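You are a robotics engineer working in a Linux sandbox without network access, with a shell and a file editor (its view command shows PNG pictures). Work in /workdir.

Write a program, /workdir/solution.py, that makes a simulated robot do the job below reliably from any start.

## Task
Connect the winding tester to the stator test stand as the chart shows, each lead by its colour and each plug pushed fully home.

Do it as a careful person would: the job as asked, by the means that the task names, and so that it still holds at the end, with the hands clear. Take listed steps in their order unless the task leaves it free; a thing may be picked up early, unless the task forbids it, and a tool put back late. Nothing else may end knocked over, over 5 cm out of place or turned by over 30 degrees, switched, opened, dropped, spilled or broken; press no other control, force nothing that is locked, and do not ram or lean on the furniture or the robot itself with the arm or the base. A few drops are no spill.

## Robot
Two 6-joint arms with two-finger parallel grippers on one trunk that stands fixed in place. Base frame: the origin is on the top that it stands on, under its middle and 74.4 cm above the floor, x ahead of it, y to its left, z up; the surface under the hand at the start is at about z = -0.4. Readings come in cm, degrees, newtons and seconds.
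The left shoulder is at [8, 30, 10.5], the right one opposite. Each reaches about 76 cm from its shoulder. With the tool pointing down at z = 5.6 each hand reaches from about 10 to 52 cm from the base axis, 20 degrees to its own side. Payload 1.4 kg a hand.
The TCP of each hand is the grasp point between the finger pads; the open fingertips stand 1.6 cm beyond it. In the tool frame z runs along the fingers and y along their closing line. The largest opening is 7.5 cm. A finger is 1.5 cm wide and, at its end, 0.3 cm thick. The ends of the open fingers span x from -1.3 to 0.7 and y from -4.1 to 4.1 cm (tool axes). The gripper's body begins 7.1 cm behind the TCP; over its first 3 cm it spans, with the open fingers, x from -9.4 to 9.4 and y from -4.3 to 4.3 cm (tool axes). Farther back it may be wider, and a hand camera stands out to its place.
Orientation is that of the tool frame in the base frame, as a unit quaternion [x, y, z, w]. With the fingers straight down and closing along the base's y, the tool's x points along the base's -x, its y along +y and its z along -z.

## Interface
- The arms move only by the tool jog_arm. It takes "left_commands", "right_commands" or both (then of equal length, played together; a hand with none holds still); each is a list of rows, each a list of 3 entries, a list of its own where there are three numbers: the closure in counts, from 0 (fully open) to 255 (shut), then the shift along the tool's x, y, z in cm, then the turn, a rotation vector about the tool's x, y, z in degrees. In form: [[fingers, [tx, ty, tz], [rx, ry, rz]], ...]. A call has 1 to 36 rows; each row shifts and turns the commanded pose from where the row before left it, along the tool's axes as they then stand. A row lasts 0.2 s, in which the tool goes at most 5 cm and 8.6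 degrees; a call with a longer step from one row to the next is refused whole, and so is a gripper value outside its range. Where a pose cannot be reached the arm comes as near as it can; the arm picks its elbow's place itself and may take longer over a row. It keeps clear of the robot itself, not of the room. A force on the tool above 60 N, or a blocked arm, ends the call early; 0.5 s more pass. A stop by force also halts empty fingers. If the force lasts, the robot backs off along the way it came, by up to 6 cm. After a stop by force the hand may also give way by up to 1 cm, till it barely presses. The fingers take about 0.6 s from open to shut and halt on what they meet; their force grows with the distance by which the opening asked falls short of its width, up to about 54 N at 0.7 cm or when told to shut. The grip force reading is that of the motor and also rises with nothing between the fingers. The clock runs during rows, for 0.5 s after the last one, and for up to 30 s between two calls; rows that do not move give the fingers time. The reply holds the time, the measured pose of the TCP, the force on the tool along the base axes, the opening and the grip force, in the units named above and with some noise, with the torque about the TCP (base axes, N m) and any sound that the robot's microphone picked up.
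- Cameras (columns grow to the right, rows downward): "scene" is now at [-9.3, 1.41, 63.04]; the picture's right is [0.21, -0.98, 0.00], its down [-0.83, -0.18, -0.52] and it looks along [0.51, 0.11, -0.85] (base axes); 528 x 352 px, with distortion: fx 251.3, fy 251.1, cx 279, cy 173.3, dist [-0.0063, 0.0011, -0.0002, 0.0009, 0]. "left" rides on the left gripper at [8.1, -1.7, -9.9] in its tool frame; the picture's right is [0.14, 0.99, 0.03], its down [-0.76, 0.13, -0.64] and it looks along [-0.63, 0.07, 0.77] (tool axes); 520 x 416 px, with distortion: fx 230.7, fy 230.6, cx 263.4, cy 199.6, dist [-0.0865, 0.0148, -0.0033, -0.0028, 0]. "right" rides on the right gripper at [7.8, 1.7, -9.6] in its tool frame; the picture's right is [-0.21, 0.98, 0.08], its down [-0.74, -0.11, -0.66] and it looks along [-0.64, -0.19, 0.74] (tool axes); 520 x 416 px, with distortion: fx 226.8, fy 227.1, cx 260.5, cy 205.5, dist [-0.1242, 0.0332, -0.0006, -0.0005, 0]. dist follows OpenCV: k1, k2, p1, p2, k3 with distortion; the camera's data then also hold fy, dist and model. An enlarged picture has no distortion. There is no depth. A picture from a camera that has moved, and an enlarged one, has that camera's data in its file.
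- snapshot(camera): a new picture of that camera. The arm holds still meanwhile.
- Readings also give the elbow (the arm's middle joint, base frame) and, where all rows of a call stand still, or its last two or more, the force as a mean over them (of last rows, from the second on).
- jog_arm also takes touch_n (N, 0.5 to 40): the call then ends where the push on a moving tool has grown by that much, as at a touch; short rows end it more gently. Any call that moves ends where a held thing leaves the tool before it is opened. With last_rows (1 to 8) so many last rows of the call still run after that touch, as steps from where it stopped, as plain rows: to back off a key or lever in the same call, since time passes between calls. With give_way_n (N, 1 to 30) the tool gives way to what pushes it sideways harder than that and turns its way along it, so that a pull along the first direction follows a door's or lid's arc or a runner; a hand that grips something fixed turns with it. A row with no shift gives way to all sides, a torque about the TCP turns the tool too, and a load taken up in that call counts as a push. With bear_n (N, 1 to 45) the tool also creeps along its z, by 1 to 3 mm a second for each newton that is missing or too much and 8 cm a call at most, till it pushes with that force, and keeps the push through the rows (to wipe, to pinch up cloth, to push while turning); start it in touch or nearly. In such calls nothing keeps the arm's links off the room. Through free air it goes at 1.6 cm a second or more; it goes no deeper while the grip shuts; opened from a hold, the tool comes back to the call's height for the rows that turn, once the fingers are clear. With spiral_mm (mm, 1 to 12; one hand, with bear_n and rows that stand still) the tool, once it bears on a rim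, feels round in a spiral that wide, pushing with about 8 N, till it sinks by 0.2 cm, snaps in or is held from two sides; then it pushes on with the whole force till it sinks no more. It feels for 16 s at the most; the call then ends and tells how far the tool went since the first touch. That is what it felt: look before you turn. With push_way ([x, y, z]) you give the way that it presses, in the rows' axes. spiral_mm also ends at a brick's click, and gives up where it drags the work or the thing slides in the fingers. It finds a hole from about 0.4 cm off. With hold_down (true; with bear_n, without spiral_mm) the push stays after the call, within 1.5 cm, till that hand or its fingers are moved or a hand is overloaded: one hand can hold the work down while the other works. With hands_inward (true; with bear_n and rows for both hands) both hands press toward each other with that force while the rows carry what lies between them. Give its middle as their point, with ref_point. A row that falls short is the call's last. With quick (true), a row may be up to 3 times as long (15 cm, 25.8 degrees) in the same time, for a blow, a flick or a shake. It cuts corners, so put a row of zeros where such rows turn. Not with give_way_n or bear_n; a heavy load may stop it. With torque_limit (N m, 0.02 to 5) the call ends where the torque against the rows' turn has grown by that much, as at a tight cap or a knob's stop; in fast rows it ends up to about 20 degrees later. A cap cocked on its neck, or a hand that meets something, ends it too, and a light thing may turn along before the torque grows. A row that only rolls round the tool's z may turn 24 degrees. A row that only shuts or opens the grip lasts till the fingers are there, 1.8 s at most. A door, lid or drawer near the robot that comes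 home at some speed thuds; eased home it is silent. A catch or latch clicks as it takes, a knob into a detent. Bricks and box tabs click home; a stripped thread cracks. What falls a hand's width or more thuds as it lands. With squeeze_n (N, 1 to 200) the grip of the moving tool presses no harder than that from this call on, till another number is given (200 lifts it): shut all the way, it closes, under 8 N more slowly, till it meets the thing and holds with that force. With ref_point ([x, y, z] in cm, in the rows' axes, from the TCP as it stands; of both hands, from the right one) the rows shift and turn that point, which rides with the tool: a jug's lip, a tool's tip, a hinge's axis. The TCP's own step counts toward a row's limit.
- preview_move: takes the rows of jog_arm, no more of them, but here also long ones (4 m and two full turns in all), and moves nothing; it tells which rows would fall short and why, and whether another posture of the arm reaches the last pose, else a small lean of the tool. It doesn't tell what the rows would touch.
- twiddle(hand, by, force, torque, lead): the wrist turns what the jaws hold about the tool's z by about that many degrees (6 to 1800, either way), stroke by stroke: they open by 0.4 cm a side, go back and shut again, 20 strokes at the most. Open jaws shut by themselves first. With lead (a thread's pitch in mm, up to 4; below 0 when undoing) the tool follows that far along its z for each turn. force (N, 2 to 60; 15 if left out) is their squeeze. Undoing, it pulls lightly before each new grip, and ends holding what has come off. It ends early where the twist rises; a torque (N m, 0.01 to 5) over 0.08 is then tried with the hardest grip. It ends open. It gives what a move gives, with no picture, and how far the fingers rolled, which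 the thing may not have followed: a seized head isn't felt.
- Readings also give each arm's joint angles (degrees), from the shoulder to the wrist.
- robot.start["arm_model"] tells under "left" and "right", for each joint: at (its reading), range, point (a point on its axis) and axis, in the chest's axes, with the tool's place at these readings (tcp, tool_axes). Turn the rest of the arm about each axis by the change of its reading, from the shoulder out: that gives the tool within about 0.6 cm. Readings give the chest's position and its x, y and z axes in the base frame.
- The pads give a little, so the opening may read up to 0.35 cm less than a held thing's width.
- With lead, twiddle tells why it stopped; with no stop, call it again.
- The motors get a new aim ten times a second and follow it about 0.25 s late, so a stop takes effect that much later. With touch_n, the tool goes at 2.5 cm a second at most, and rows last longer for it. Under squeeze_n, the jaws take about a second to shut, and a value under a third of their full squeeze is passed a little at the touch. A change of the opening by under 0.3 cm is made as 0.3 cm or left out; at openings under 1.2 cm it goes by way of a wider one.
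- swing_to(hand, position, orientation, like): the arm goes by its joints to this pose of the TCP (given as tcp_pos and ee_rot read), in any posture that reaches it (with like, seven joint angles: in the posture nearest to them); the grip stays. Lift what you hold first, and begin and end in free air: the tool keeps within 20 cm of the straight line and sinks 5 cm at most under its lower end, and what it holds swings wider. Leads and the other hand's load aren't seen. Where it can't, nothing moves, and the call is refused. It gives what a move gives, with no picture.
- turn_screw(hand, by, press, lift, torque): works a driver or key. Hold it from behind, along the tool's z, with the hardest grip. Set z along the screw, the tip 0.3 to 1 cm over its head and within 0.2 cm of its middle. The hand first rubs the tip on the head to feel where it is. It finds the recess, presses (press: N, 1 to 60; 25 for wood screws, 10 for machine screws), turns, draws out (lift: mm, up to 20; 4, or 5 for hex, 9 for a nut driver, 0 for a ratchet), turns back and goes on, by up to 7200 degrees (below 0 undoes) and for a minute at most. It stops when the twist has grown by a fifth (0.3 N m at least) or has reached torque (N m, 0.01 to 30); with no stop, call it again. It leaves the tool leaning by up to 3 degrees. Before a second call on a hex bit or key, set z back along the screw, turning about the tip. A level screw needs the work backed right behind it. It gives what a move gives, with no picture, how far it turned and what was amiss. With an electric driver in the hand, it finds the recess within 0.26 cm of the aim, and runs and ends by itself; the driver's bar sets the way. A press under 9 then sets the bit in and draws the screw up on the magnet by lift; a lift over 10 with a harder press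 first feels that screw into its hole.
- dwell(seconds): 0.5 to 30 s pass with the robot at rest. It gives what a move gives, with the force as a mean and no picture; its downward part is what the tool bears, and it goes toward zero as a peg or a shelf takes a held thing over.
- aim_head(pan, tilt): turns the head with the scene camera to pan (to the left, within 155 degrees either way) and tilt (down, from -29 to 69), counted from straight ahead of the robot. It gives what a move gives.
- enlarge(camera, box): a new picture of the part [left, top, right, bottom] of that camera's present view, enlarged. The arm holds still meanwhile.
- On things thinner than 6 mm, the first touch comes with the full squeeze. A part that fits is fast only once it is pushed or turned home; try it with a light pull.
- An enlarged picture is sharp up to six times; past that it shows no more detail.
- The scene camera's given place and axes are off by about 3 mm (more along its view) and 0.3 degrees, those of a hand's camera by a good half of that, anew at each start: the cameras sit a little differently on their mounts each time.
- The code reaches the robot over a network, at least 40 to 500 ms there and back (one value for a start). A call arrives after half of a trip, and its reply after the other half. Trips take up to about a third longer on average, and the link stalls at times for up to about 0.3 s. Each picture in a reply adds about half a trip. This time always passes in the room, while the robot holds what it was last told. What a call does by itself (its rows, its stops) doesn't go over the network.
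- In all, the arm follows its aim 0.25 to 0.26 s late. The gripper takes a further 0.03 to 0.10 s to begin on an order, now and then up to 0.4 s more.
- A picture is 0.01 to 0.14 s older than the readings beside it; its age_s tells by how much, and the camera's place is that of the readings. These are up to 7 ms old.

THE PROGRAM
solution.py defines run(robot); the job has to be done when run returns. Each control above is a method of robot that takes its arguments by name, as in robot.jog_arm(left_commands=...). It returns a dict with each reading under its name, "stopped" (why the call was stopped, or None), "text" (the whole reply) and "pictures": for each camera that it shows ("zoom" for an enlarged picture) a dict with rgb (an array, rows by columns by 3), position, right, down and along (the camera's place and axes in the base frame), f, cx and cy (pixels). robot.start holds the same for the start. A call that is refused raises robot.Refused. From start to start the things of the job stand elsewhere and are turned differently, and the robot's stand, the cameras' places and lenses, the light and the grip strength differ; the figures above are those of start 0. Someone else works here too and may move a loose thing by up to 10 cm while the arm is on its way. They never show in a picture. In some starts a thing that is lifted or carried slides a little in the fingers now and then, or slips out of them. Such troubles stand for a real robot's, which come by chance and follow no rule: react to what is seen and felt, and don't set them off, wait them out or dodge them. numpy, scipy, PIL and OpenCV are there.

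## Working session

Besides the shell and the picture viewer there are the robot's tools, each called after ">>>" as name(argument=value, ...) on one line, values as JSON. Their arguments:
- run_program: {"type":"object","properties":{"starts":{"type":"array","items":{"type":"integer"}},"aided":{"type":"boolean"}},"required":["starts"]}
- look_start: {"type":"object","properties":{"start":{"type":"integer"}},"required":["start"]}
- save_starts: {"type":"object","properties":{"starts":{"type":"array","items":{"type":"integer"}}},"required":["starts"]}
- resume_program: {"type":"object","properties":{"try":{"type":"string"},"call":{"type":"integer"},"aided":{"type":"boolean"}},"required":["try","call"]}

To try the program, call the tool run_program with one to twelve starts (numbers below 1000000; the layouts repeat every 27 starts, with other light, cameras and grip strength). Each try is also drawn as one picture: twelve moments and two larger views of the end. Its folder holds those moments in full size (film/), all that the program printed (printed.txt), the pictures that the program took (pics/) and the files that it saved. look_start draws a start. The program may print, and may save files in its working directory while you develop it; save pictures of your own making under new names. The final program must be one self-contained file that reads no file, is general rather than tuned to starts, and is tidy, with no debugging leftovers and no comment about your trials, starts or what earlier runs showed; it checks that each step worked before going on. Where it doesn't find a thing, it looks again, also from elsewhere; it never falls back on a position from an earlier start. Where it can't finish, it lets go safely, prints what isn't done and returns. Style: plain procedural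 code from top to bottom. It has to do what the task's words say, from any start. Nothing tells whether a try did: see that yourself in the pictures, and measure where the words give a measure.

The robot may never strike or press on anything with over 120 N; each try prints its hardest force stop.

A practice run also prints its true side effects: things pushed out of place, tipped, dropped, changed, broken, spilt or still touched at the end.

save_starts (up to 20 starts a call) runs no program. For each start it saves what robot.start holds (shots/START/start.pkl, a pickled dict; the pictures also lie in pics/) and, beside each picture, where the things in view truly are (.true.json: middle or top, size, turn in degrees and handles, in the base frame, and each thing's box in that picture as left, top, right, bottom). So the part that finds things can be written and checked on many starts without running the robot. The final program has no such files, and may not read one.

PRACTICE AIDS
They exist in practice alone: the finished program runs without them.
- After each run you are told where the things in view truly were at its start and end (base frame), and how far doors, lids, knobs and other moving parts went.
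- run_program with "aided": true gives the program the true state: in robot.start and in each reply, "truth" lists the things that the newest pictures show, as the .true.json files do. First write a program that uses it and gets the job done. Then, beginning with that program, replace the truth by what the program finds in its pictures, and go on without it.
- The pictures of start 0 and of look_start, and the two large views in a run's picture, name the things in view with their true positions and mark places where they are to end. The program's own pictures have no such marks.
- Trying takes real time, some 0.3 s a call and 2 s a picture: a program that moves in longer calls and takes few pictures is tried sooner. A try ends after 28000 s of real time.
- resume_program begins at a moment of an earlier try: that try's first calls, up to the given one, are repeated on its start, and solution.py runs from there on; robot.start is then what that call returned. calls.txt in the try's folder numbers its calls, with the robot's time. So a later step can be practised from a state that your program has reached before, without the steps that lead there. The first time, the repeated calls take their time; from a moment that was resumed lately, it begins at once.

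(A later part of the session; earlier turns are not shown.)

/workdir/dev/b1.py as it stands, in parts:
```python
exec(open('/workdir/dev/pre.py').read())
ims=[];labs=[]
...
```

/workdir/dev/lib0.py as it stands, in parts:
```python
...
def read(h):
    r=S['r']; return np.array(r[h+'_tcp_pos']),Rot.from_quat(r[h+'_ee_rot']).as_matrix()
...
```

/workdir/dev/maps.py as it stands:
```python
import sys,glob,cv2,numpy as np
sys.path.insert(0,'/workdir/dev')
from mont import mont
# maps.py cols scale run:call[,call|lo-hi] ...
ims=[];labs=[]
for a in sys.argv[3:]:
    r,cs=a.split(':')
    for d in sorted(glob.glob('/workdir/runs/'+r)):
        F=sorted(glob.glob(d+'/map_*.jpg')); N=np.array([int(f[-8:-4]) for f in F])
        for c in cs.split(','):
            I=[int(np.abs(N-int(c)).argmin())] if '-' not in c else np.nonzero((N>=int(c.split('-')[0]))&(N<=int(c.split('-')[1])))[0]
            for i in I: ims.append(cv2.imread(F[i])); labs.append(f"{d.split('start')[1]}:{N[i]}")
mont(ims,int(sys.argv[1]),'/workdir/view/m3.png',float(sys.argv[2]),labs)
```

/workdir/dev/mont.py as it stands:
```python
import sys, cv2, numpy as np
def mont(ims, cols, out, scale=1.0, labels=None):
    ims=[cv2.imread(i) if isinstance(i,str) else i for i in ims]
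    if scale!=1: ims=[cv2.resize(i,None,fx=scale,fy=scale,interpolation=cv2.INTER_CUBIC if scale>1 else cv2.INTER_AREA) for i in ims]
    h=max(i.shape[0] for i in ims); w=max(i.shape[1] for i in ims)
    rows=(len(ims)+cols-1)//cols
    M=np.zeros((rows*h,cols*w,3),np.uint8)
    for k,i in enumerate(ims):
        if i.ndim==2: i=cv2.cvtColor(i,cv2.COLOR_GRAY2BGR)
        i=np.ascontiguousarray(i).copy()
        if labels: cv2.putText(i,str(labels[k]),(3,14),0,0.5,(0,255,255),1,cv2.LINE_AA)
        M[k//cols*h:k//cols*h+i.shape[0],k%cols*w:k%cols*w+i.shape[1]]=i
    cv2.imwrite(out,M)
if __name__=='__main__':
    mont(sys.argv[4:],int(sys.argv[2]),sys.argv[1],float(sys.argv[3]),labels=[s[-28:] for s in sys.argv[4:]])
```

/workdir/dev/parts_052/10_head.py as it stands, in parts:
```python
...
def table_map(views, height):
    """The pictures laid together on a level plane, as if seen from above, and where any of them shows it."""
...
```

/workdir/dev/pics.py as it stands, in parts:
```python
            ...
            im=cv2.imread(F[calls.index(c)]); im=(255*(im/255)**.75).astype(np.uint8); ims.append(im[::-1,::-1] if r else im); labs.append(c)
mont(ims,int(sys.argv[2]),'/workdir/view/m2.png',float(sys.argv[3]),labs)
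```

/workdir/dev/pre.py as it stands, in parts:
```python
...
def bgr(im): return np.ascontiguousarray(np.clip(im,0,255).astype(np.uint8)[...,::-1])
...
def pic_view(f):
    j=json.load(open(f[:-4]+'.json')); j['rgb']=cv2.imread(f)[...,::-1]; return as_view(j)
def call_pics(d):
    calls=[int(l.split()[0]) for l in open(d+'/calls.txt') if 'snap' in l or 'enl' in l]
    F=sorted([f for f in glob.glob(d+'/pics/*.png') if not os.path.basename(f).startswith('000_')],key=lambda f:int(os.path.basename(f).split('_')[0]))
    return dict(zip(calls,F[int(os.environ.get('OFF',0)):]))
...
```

View /workdir/view/end052.png

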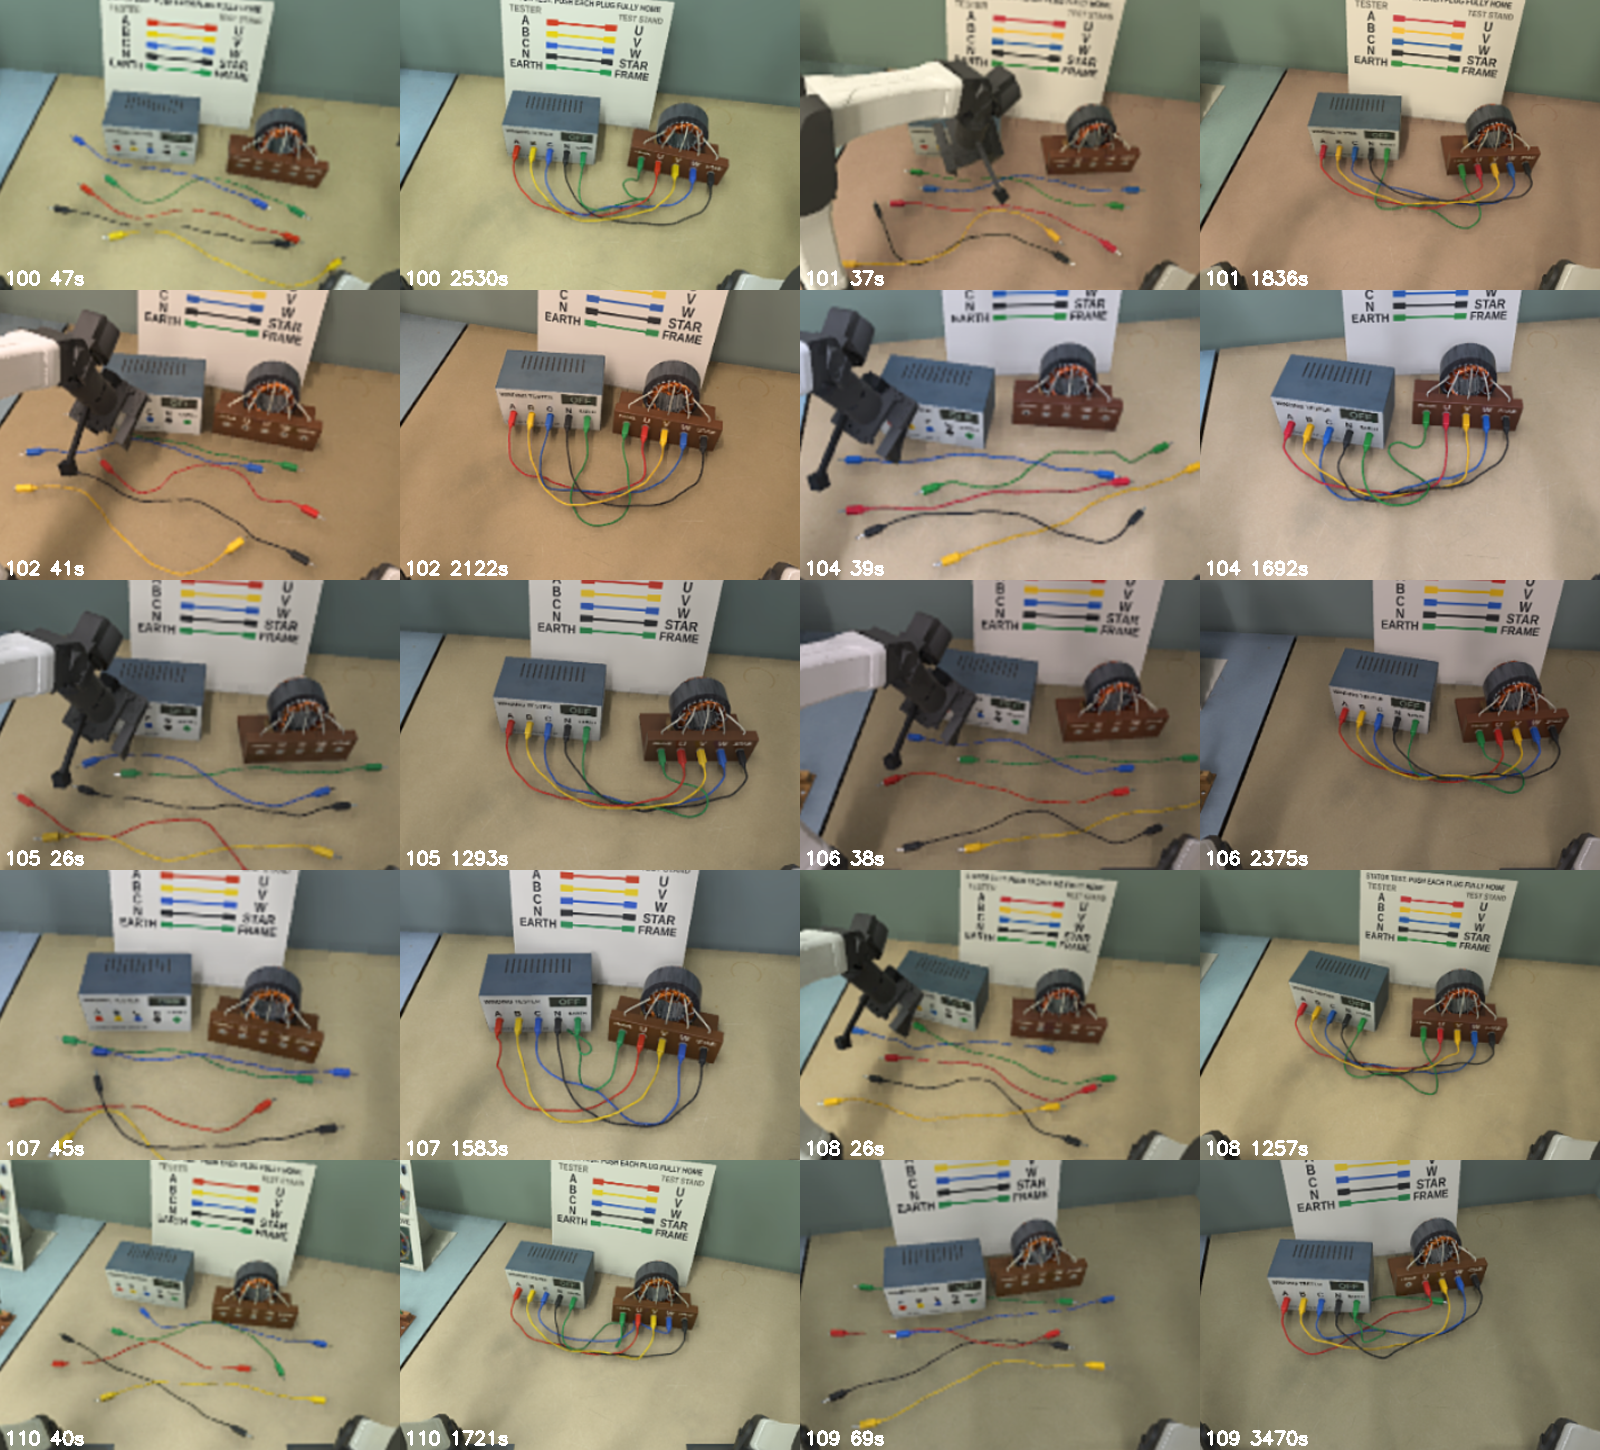

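```bash
cd /workdir; cat parts/50_looking.py | grep -v DBG | sed -n '1,170p'; cat > /tmp/m.py <<'E'
import sys
exec(open('/workdir/dev/pre.py').read())
d=sys.argv[1]; P=call_pics(d)
calls=sorted(P); ends=[c for c in calls if all(c-k in P for k in range(8)) and c+1 not in P]
print(ends)
sel=[int(a) for a in sys.argv[2:]] or range(min(len(ends),16))
T=[]
for i in sel:
    c=ends[i]; im,_=table_map([pic_view(P[k]) for k in range(c-5,c+1)],0.0)
    im=bgr(im)[40:480,180:900]; im=cv2.resize(im,None,fx=.55,fy=.55,interpolation=cv2.INTER_AREA); im=(255*(im/255)**.75).astype(np.uint8)
    cv2.putText(im,f'{i}:{c}',(4,20),0,.6,(255,255,255),2); T.append(im)
while len(T)%4: T.append(T[0]*0)
cv2.imwrite('/workdir/view/m3.png',np.vstack([np.hstack(T[i:i+4]) for i in range(0,len(T),4)]))
E
python3 /tmp/m.py runs/052_start109
```

```text
# ---------------------------------------------------------------- looking

def snapshot(cell, camera):
    view = as_view(cell["robot"].snapshot(camera=camera)["pictures"][camera])
    if camera in HANDS:
        view["pose"] = chain(tool_pose(cell, camera), cell[camera]["mount"])
    cell["lenses"][camera] = view
    return view


def turn_head(cell, pan, tilt):
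    cell["robot"].aim_head(pan=pan, tilt=tilt)
    snapshot(cell, "scene")


def close_up(cell, camera, point, span):
    """An enlarged picture that shows span cm from side to side round a point."""
    lens = cell["lenses"][camera]
    if camera in HANDS:
        lens = {**lens, "pose": chain(tool_pose(cell, camera), cell[camera]["mount"])}
    size = np.array(lens["image"].shape[1::-1])
    depth = max((point - lens["pose"][0]) @ lens["pose"][1][:, 2], 1.0)
    box = np.ceil(size * np.clip(span * lens["f"][0] / depth / size[0], 1 / 6, 0.9))
    corner = np.clip(project(lens, point) - box / 2, 0, size - box).round()
    reply = cell["robot"].enlarge(camera=camera, box=np.r_[corner, corner + box].astype(int).tolist())
    view = as_view(reply["pictures"]["zoom"])
    return {**view, "pose": lens["pose"]}


def scan_bench(cell):
    """Enlarged pictures of the head camera that together show the whole work place."""
    return [close_up(cell, "scene", np.array([x, y, cell["table"]]), 52) for x in (43, 19) for y in (32, 0, -32)]


def survey_devices(cell):
    """Finds both devices in the head camera's pictures. False if one is missing."""
    found = {}
    for pose in 2 * HEAD_POSES:
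        turn_head(cell, *pose)
        for kind, device in find_socket_rows(cell, scan_bench(cell)).items():
            if measure_panel(cell, device, close_up(cell, "scene", device["pose"][0] + UP, 31)):
                found[kind] = device
        if len(found) == len(PANEL_HEIGHT):
            cell.update(devices=found, scale=np.mean([device["scale"] for device in found.values()]))
            cell.setdefault("stand_place", found["stand"]["pose"])
            return True
    return False


def follow_device(cell, device):
    """Finds a device again, also if it has been moved. Gives a close view in its panel's frame, or None."""
    for shift in sorted(itertools.product((0, -5, 5, -10, 10), repeat=2), key=np.linalg.norm):
        guess = shifted(device["pose"], [*shift, 0])
        view = close_up(cell, "scene", guess[0] + UP, 31)
        cameras = (locate_camera({**device, "pose": nudge(guess, [0, 0, 0, 0, 0, yaw])}, view, 2.0)
                   for yaw in (0, -12, 12, -24, 24))
        camera = next(filter(None, cameras), None)
        if camera:
            sockets = socket_places(device)
            seen = project({**view, "pose": camera}, sockets)

            def misfit(spot):
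                return (project(view, place(panel_pose(cell, *spot, device["scale"]), sockets)) - seen).ravel()

            spot = least_squares(misfit, [*guess[0][:2], heading(guess[1][:, 0])]).x
            device["pose"] = panel_pose(cell, *spot, device["scale"])
            return {**view, "pose": chain(invert(device["pose"]), view["pose"])}
    return None


def behind_something(cell, point):
    """Whether the head camera sees a device or the robot on its way to this point."""
    eye = cell["lenses"]["scene"]["pose"][0]
    return room_at(cell, point + np.outer(np.linspace(0, 0.25, 30), eye - point)).min() < -0.2


def map_leads(cell):
    """Maps where each colour shows on the bench, up to a lead's length to either side of the devices."""
    image, seen = table_map(scan_bench(cell), lying_height(cell))
    middle = np.mean([device["pose"][0] for device in cell["devices"].values()], axis=0)
    seen &= np.abs(map_points(0) - middle)[..., 1] < CABLE_LENGTH
    bench, smooth = np.median(image[seen], axis=0) + 1, blur(image, 1.0)
    balanced = smooth * (bench.mean() / bench) ** 0.8
    cell["maps"] = {colour: np.maximum(likeness(smooth, colour), likeness(balanced, colour)) * seen
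                    for colour in COLOURS}


def lead_patches(cell, colour):
    """Where a lead shows on the map. Small dark patches, and those that hug another lead, are shadows."""
    if colour != "black":
        return cell["maps"][colour] > 0.5
    beside = ndimage.binary_dilation(np.any([lead_patches(cell, name) for name in TINTS], axis=0), iterations=2)
    dark = cell["maps"]["black"] * ~beside
    patches, _ = ndimage.label(ndimage.binary_opening(dark > 0.5, np.ones((2, 2))))
    return (patches > 0) & (np.bincount(patches.ravel(), (dark > 0.8).ravel())[patches] > 1.5 * MAP_RES ** 2)


def room_on_bench(cell, colour):
    """A map of how far it is to the nearest lead of another colour."""
    own = ndimage.binary_dilation(lead_patches(cell, colour), iterations=2)
    others = np.any([lead_patches(cell, name) for name in COLOURS if name != colour], axis=0)
    return distance_to(others & ~own)


def likely_plugs(cell, colour):
    return [(score, pose) for score, pose in plug_candidates(cell["maps"][colour], lying_height(cell))
            if not behind_something(cell, pose[0])]


def loose_plugs(cell, colour, count, least=1.3):
    """Poses of up to count plugs of a colour that lie on the bench and show with more than the least merit."""
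    found = []
    for score, guess in likely_plugs(cell, colour)[:6]:
        if sum(merit > 1.7 for merit, _ in found) == count:
            break
        view = close_up(cell, "scene", guess[0], 20)
        pose, quality = fit_plug(cell, view, colour, guess, [0.5, 0.5, 0.02, 3, 3, 10], 0.6)
        found.append((score + quality, level(pose)))
    return [pose for merit, pose in sorted(found, key=lambda each: -each[0])[:count] if merit > least]


def seek_plugs(cell, colour, count):
    """Like loose_plugs, but turns the head and looks again till a plug shows."""
    plugs = loose_plugs(cell, colour, count)
    if plugs:
        return plugs
    for pose in HEAD_POSES[::-1]:
        turn_head(cell, *pose)
        map_leads(cell)
        plugs = loose_plugs(cell, colour, count)
        if plugs:
            turn_head(cell, *HEAD_POSES[0])
            break
    return plugs


def sight_panel(cell, hand, device):
    """The panel's pose as this hand's camera sees it, or None."""
    view = snapshot(cell, hand)
    camera = locate_camera(device, view, 1.0)
    return camera and chain(view["pose"], invert(camera))


def calibrate(cell, hand):
    """Shows the panels to the hand's camera from several sides, to learn where the hand truly is."""
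    arm = cell[hand]
    arm["opening"] = FULL_OPENING
    far, near = sorted(cell["devices"].values(), key=lambda device: SIDE[hand] * device["pose"][0][1])
    stations = ((near, 11, 0, 9, 0, 20), (near, 10, 6, 5, -25, 25), (near, 7, 0, 4, 0, 38),
                (near, 10, -6, 5, 25, 25), (far, 9, 5, 6, -25, 38))
    for device, back, aside, up, yaw, tilt in stations:
        pose = np.array([-back, SIDE[hand] * aside, up]), hand_axes(SIDE[hand] * yaw, tilt)
        if travel(cell, hand, chain(device["pose"], pose)):
            camera = locate_camera(device, snapshot(cell, hand), 1.5 if arm["sightings"] else 5.0)
            if camera:
                add_sighting(cell, hand, chain(device["pose"], camera))
    return len(arm["sightings"]) > 1


[16, 54, 79, 104, 153, 163, 201, 244, 317, 353, 435, 477, 520, 544, 587, 614, 674, 740, 803, 863, 943, 1017, 1073, 1117, 1160, 1219, 1249, 1289, 1370, 1437, 1493, 1559, 1583, 1604, 1626, 1654, 1675, 1696, 1724, 1745, 1827, 1876, 1959, 2052]
```

View /workdir/view/m3.png

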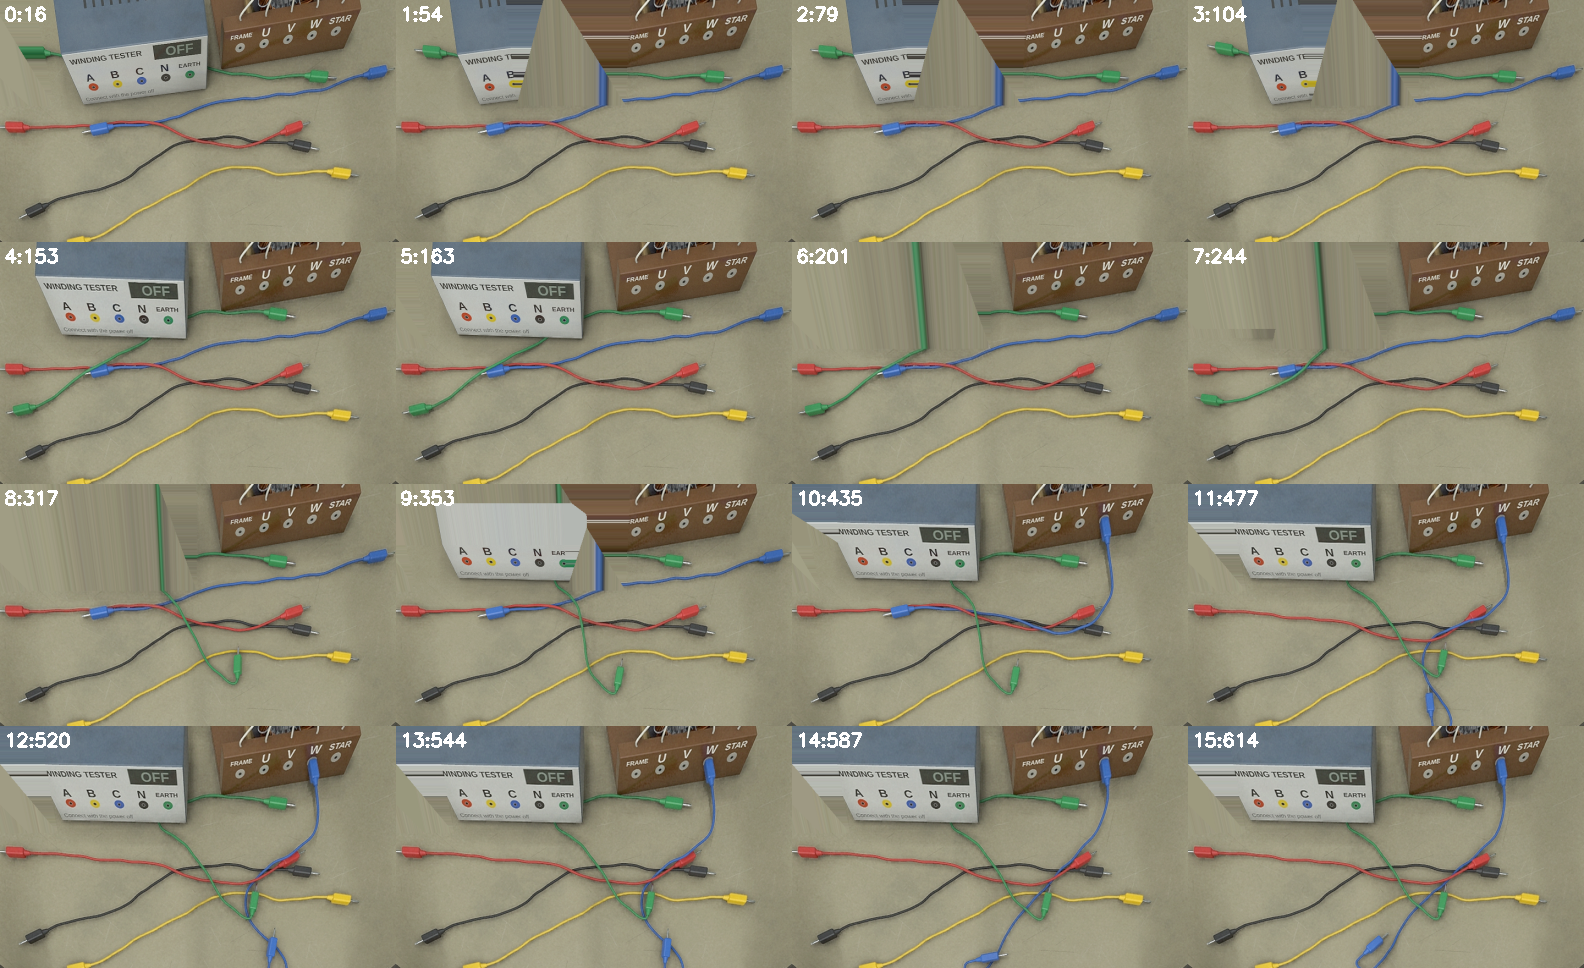

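```bash
cd /workdir; sed -n '54,122p' runs/052_start109/calls.txt | awk '{printf "%s:%s(%s) ", $1,substr($4,1,4),$2}'; echo; grep -vE "^[0-9]+ [0-9.]+ s [a-z_]+$" runs/052_start*/calls.txt | head -20; cat > /tmp/p.py <<'E'
import sys
exec(open('/workdir/dev/pre.py').read())
P=call_pics(sys.argv[1]); T=[]
for a in sys.argv[2:]:
    lo,hi=map(int,a.split('-'))
    for c in range(lo,hi+1):
        if c in P:
            v=pic_view(P[c])
            if v['pose'][0][2]<45:
                im=cv2.resize(bgr(255*(v['image']/255)**.7),(300,240)); cv2.putText(im,str(c),(4,20),0,.6,(255,255,255),2); T.append(im)
while len(T)%5: T.append(T[0]*0)
cv2.imwrite('/workdir/view/m2.png',np.vstack([np.hstack(T[i:i+5]) for i in range(0,len(T),5)]))
E
python3 /tmp/p.py runs/052_start109 55-125
```

```text
54:enla(78.0) 55:prev(78.5) 56:jog_(82.1) 57:enla(82.2) 58:jog_(84.3) 59:jog_(86.1) 60:jog_(87.8) 61:enla(88.0) 62:jog_(90.3) 63:jog_(92.0) 64:jog_(93.7) 65:enla(93.9) 66:jog_(95.8) 67:jog_(97.9) 68:jog_(100.0) 69:jog_(103.6) 70:enla(103.8) 71:enla(104.9) 72:enla(106.1) 73:enla(106.4) 74:enla(106.7) 75:enla(107.0) 76:enla(107.3) 77:enla(107.6) 78:enla(112.3) 79:enla(112.6) 80:prev(113.2) 81:jog_(116.5) 82:enla(116.7) 83:jog_(118.8) 84:jog_(120.5) 85:jog_(122.2) 86:enla(122.4) 87:jog_(124.7) 88:jog_(126.4) 89:jog_(128.2) 90:enla(128.3) 91:jog_(130.2) 92:jog_(131.9) 93:jog_(134.2) 94:jog_(137.6) 95:enla(137.8) 96:enla(139.0) 97:enla(140.1) 98:enla(140.4) 99:enla(140.7) 100:enla(141.0) 101:enla(141.3) 102:enla(141.6) 103:enla(146.2) 104:enla(146.6) 105:prev(147.1) 106:jog_(150.7) 107:enla(150.9) 108:jog_(152.8) 109:jog_(154.5) 110:jog_(156.2) 111:enla(156.4) 112:jog_(158.7) 113:jog_(160.4) 114:jog_(162.1) 115:enla(162.3) 116:jog_(164.2) 117:jog_(170.1) 118:jog_(172.2) 119:jog_(174.0) 120:jog_(175.7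) 121:jog_(179.0) 122:jog_(180.5) 
```

View /workdir/view/m2.png

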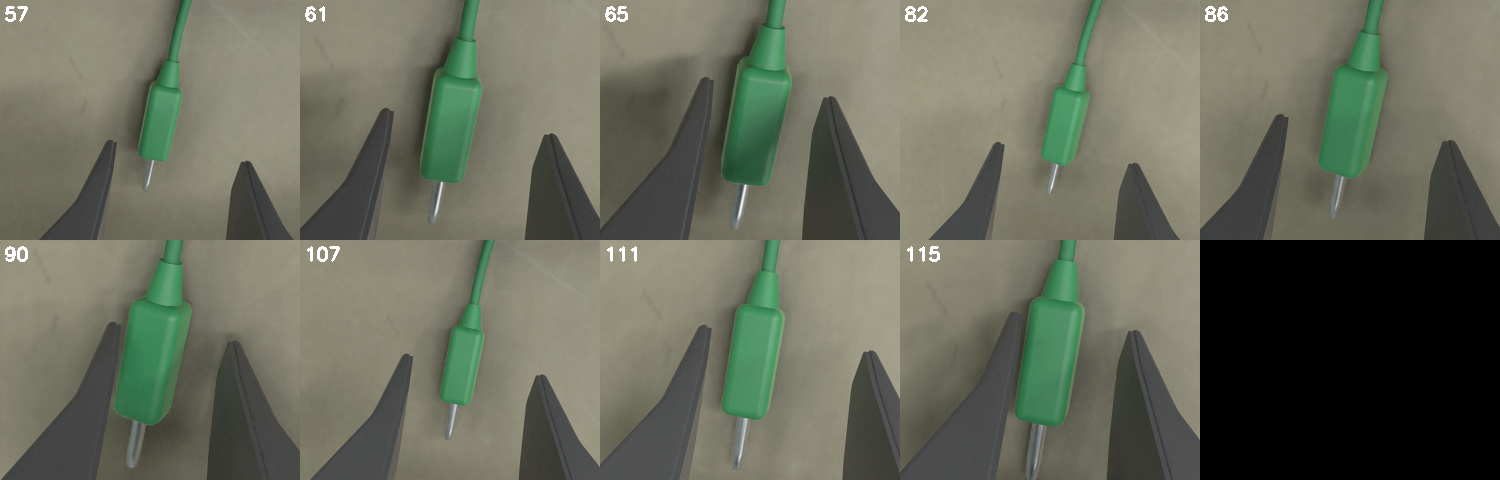

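```bash
cd /workdir; cat > dev/fm.py <<'E'
import sys
exec(open('/workdir/dev/pre.py').read())
d='runs/'+sys.argv[1]; P=call_pics(d)
calls=sorted(P); ends=[c for c in calls if all(c-k in P for k in range(8)) and c+1 not in P]
print(len(ends),ends)
sel=[i for i in range(int(sys.argv[3]),int(sys.argv[4])) if i<len(ends)]
T=[]
for i in sel:
    c=ends[i]; a=c
    while a-1 in P: a-=1
    F=[json.load(open(P[k][:-4]+'.json'))['f'] for k in range(a,c+1)]
    b=a+int(np.argmin([sum(F[j:j+6]) for j in range(len(F)-5)]))
    im,_=table_map([pic_view(P[k]) for k in range(b,b+6)],0.0)
    im=bgr(im)[110:540,200:950]; im=cv2.resize(im,None,fx=.42,fy=.42,interpolation=cv2.INTER_AREA); im=(255*(im/255)**.75).astype(np.uint8)
    cv2.putText(im,f'{c}',(4,176),0,.5,(255,255,255),2); T.append(im)
while len(T)%5: T.append(T[0]*0)
cv2.imwrite('/workdir/view/'+sys.argv[2],np.vstack([np.hstack(T[i:i+5]) for i in range(0,len(T),5)]))
E
python3 dev/fm.py 052_start109 m3.png 16 41; python3 dev/fm.py 052_start100 m1.png 1 26; python3 dev/sum.py 048 82 | cut -c1-500
```

```text
44 [16, 54, 79, 104, 153, 163, 201, 244, 317, 353, 435, 477, 520, 544, 587, 614, 674, 740, 803, 863, 943, 1017, 1073, 1117, 1160, 1219, 1249, 1289, 1370, 1437, 1493, 1559, 1583, 1604, 1626, 1654, 1675, 1696, 1724, 1745, 1827, 1876, 1959, 2052]
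20 [16, 62, 115, 447, 472, 522, 616, 705, 790, 830, 872, 953, 1011, 1077, 1144, 1218, 1300, 1342, 1399, 1494]
## 82 [10/10 s:-0.0,-0.0,-0 t:1.8,0.9,-20] | 55 FREE green left <71:braced True> <82: the held thing left the tool; the c> | 104 FREE green right <119:braced True> | 151 FREE green left <166:braced True> | 243 gre>t rrdi <277:NO PANEL {'cal> <280:laid> SETB(l1f0) | 307 gre>t lldi <309:rolled -32 -24 0> <313:rolled -36 -24 0> <351:laid> SETB(l3f1) | 378 gre>t rrdi <380:rolled -36 -24 0> <384:rolled -38 -24 0> s5x5 | 437 gre>s llfw <448:slip 2.80> <456:SNAG [ 1 -1 1 -5 -4 1.]> SETB | 474 TUG green
```

View /workdir/view/m3.png

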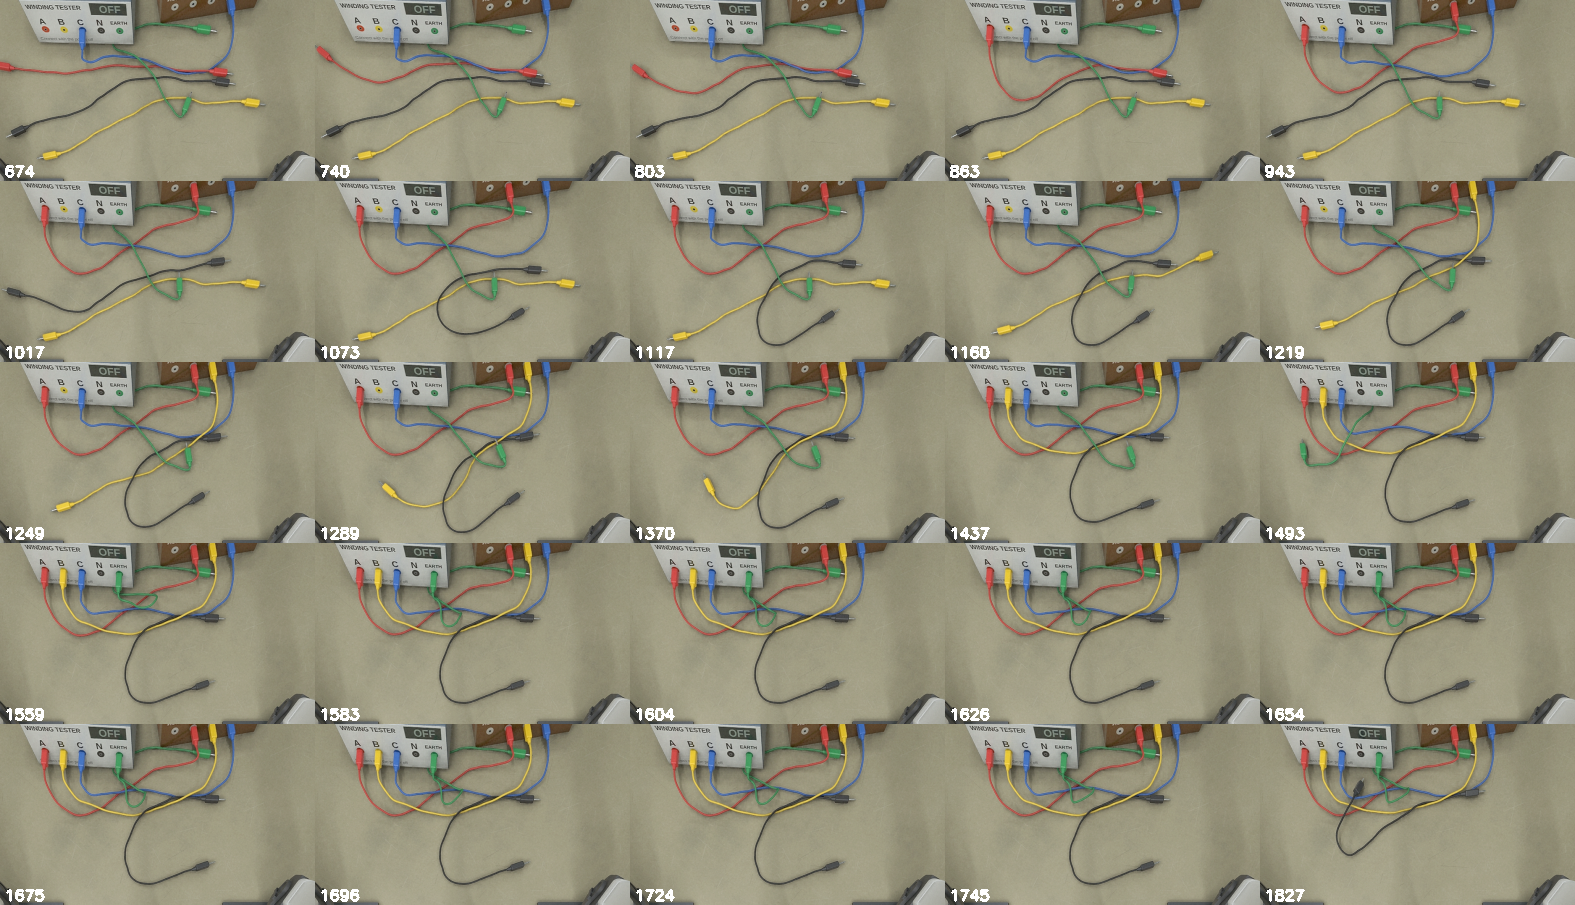

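View /workdir/view/m1.png

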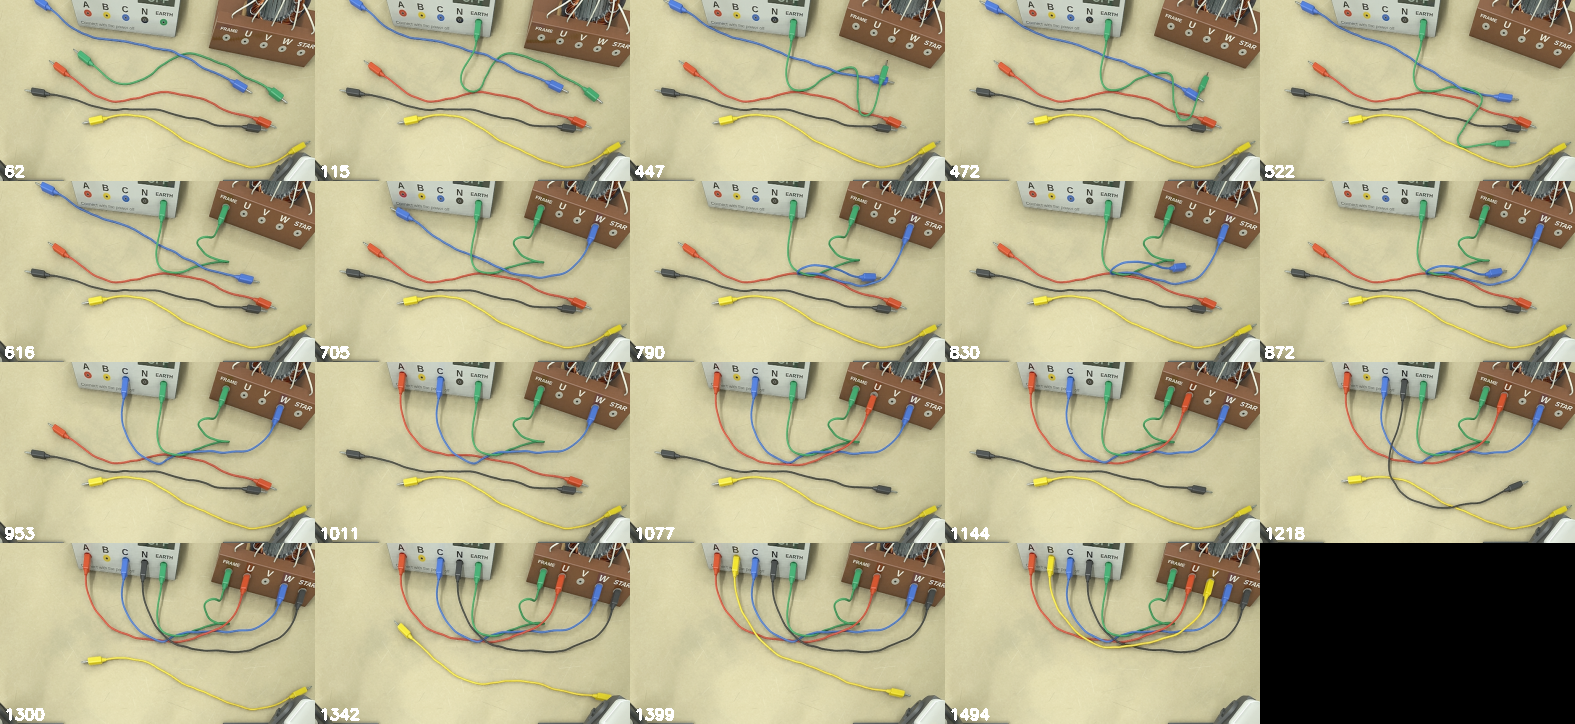

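```bash
cd /workdir; for r in 039 040 041 042 043 044 045 046 047 048 049; do python3 dev/sum.py $r 2>/dev/null | grep FREE | sed -E 's/<[0-9]+:rolled[^>]*>/R/g' | awk -F'|' -v r=$r '{s=r " " $1; for(i=2;i<=NF;i++) if ($i ~ /FREE/) s=s "|" $i; print substr(s,1,330)}'; done; python3 dev/maps.py 4 0.5 048_start82:54,104,151,200 2>&1 | tail -2
```

```text
039 ## 31 [10/10 s:0.0,0.0,-0 t:-0.3,0.0,-0] | 55 FREE green left <72:braced True> 
039 ## 57 [8/10 t:0.0,0.0,-0 s:2.0,0.0,21] | 55 FREE blue right | 116 FREE blue left <127:wide 0.21 3.60> <133:wide 0.25 3.30> <153: the held thing left the tool; the c> | 176 FREE blue right <187:wide 0.21 4.30> <193:wide 0.25 4.60> <194:meet the other arm; short by 1.3 cm > <194:braced False> <195:meet the other arm; short by 
040 ## 45 [0/10 t:-0.0,0.0,0 s:-0.0,0.0,-0] | 59 FREE blue left TF1.82@70 | 89 FREE blue left TF0.00@100 | 115 FREE blue left TF1.82@126 END 184 247s
040 ## 48 [0/10 t:-0.3,0.0,-0 s:0.0,0.0,0] | 55 FREE green left <71:braced True> END 147 199s
040 ## 57 [0/10 t:-0.0,0.0,-0 s:-2.5,2.3,-14] | 55 FREE blue right | 118 FREE blue left END 221 385s
041 ## 45 [10/10 t:-0.2,-0.8,3 s:0.0,0.0,-0] | 59 FREE blue left <75:braced True> | 110 FREE blue right <126:braced True> 
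041 ## 57 [9/10 t:-0.1,-2.2,9 s:-1.0,2.8,-6] | 55 FREE blue right | 116 FREE blue left 
042 ## 57 [10/10 t:-0.1,0.6,-1 s:1.5,1.1,-7] | 55 FREE blue right | 119 FREE blue left 
043 ## 55 [10/10 s:0.0,0.0,-0 t:0.5,0.9,-2] | 55 FREE green left <71:braced True> | 107 FREE green right <123:braced True> 
044 ## 58 [10/10 s:0.0,0.0,0 t:-0.1,0.2,-0] | 55 FREE green left <69:braced True> 
044 ## 70 [10/10 t:0.0,0.0,0 s:0.0,0.0,0] | 53 FREE green left <68:braced True> 
044 ## 75 [10/10 t:-0.0,-0.2,1 s:0.0,0.0,0] | 55 FREE green left <71:braced True> 
045 ## 72 [10/10 t:-0.9,-2.6,11 s:0.0,-0.0,-0] | 55 FREE blue left <70:braced True> 
048 ## 82 [10/10 s:-0.0,-0.0,-0 t:1.8,0.9,-20] | 55 FREE green left <71:braced True> <82: the held thing left the tool; the c> | 104 FREE green right <119:braced True> | 151 FREE green left <166:braced True> 
048 ## 84 [10/10 t:0.0,0.0,-0 s:2.6,0.9,-5] | 55 FREE blue right | 119 FREE blue left 
048 ## 85 [10/10 s:0.0,0.0,0 t:-0.2,0.2,-0] | 55 FREE green left <72:braced True> 
```

View /workdir/view/m3.png

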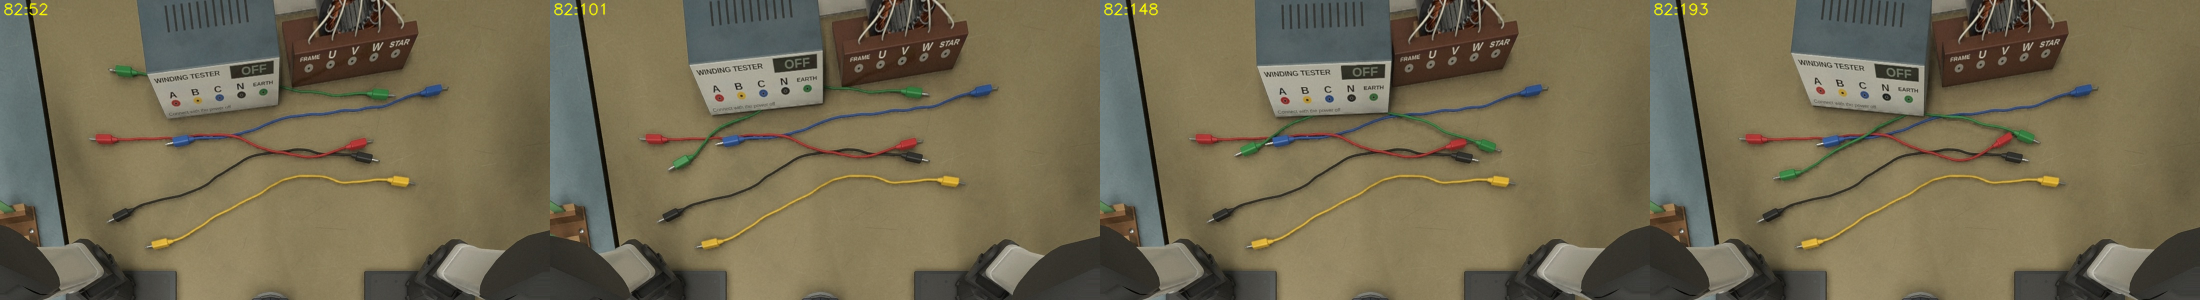

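```bash
cd /workdir; for r in 674,740 740,803 943,1017 1289,1370; do sed -n "${r}p" runs/052_start109/calls.txt | awk '{k=substr($4,1,1); if (k=="j") printf "j"; else printf " %s%s ",k,$1}'; echo; done | cut -c1-330; python3 /tmp/p.py runs/052_start109 700-735 770-800 975-1010 1325-1365; sed -n '/^def locate_camera/,/^def /p' parts/20_panels.py
```

```text
 e674  p675  p676 j e678 jjj e682 jjj e686 jjjjjjjjjjjjj e700  s701 jj s704 j s706 j s708 j s710 jjjjjjjjjjjjjjjjjjjj e731  e732  e733  e734  e735  e736  e737  e738  e739  e740 
 e740  p741  p742 j e744 jjj e748 jj e751 jjjjjjjjjjj e763  s764 j s766 j s768 j s770 j s772 j s774 jjjjjjjjjjjjjjjjjjj e794  e795  e796  e797  e798  e799  e800  e801  e802  e803 
 e943  p944  p945 j e947 jjj e951 jjj e955 jjjjjjjjjjjjjjjjjj e974 jjjjjjjjjjj e986  s987 j s989 jjjjjjjjjjjjjjjjjj e1008  e1009  e1010  e1011  e1012  e1013  e1014  e1015  e1016  e1017 
 e1289  p1290 j e1292 jjj e1296 jjj e1300 jjjjjjjjjjjjjjj e1316 jjjjjjjjjj e1327  s1328 j s1330 j s1332 j s1334 j s1336 j s1338 j s1340 j s1342 jjjjjjjjjjjjjjjjjjj e1362  e1363  e1364  e1365  e1366  e1367  e1368  e1369  e1370 
def locate_camera(device, view, doubt):
    """Pose of a hand's camera in the panel's frame, found from the print, or None.

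    doubt is how many degrees the view's own pose may be off."""
    camera = chain(invert(device["pose"]), view["pose"])
    expected = camera, np.r_[[5.0] * 3, [doubt] * 3]
    reach = 90
    points, scores = match_marks(device, view, camera, reach)
    votes = ndimage.maximum_filter(np.clip(scores - 0.55, 0, 1) ** 2, (1, 7, 7))[:, ::2, ::2]
    spread = -(points - points.mean(0))[:, 1:] * PRINT_RES
    best = 0, None
    for slant, stretch in itertools.product(np.arange(-5, 6) * 0.025, np.arange(-3, 4) * 0.03):
        shifts = stretch * spread + slant * spread[:, ::-1] * [-1, 1]
        total = sum(np.roll(vote, -np.round(shift[::-1] / 2).astype(int), (0, 1))
                    for vote, shift in zip(votes, shifts))
        if total.max() > best[0]:
            best = total.max(), shifts + 2 * np.array(np.unravel_index(total.argmax(), total.shape))[::-1] - reach
    if best[1] is None:
        return None
    camera, _ = fit_camera(view, camera, expected, points, best[1], 0.5)
    for reach, noise in ((12, 0.08), (6, 0.03), (4, 0.02)):
        points, scores = match_marks(device, view, camera, reach)
        kept, shifts = [], []
        for point, score in zip(points, scores):
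            row, column = np.unravel_index(score.argmax(), score.shape)
            if score.max() > 0.78 and 0 < row < 2 * reach and 0 < column < 2 * reach:
                kept.append(point)
                shifts.append([column - reach + peak_offset(*score[row, column - 1:column + 2]),
                               row - reach + peak_offset(*score[row - 1:row + 2, column])])
        if len(kept) < LEAST_MARKS:
            return None
        camera, errors = fit_camera(view, camera, expected, np.array(kept), np.array(shifts), noise)
    good = np.array(kept)[errors < 0.09]
    STAT.update(marks=len(points), kept=len(kept), good=len(good), med=round(float(np.median(errors)), 3))  #DBG
    return camera if len(good) >= max(LEAST_MARKS, 0.6 * len(kept)) and np.ptp(good[:, 1]) > 3.5 else None
```

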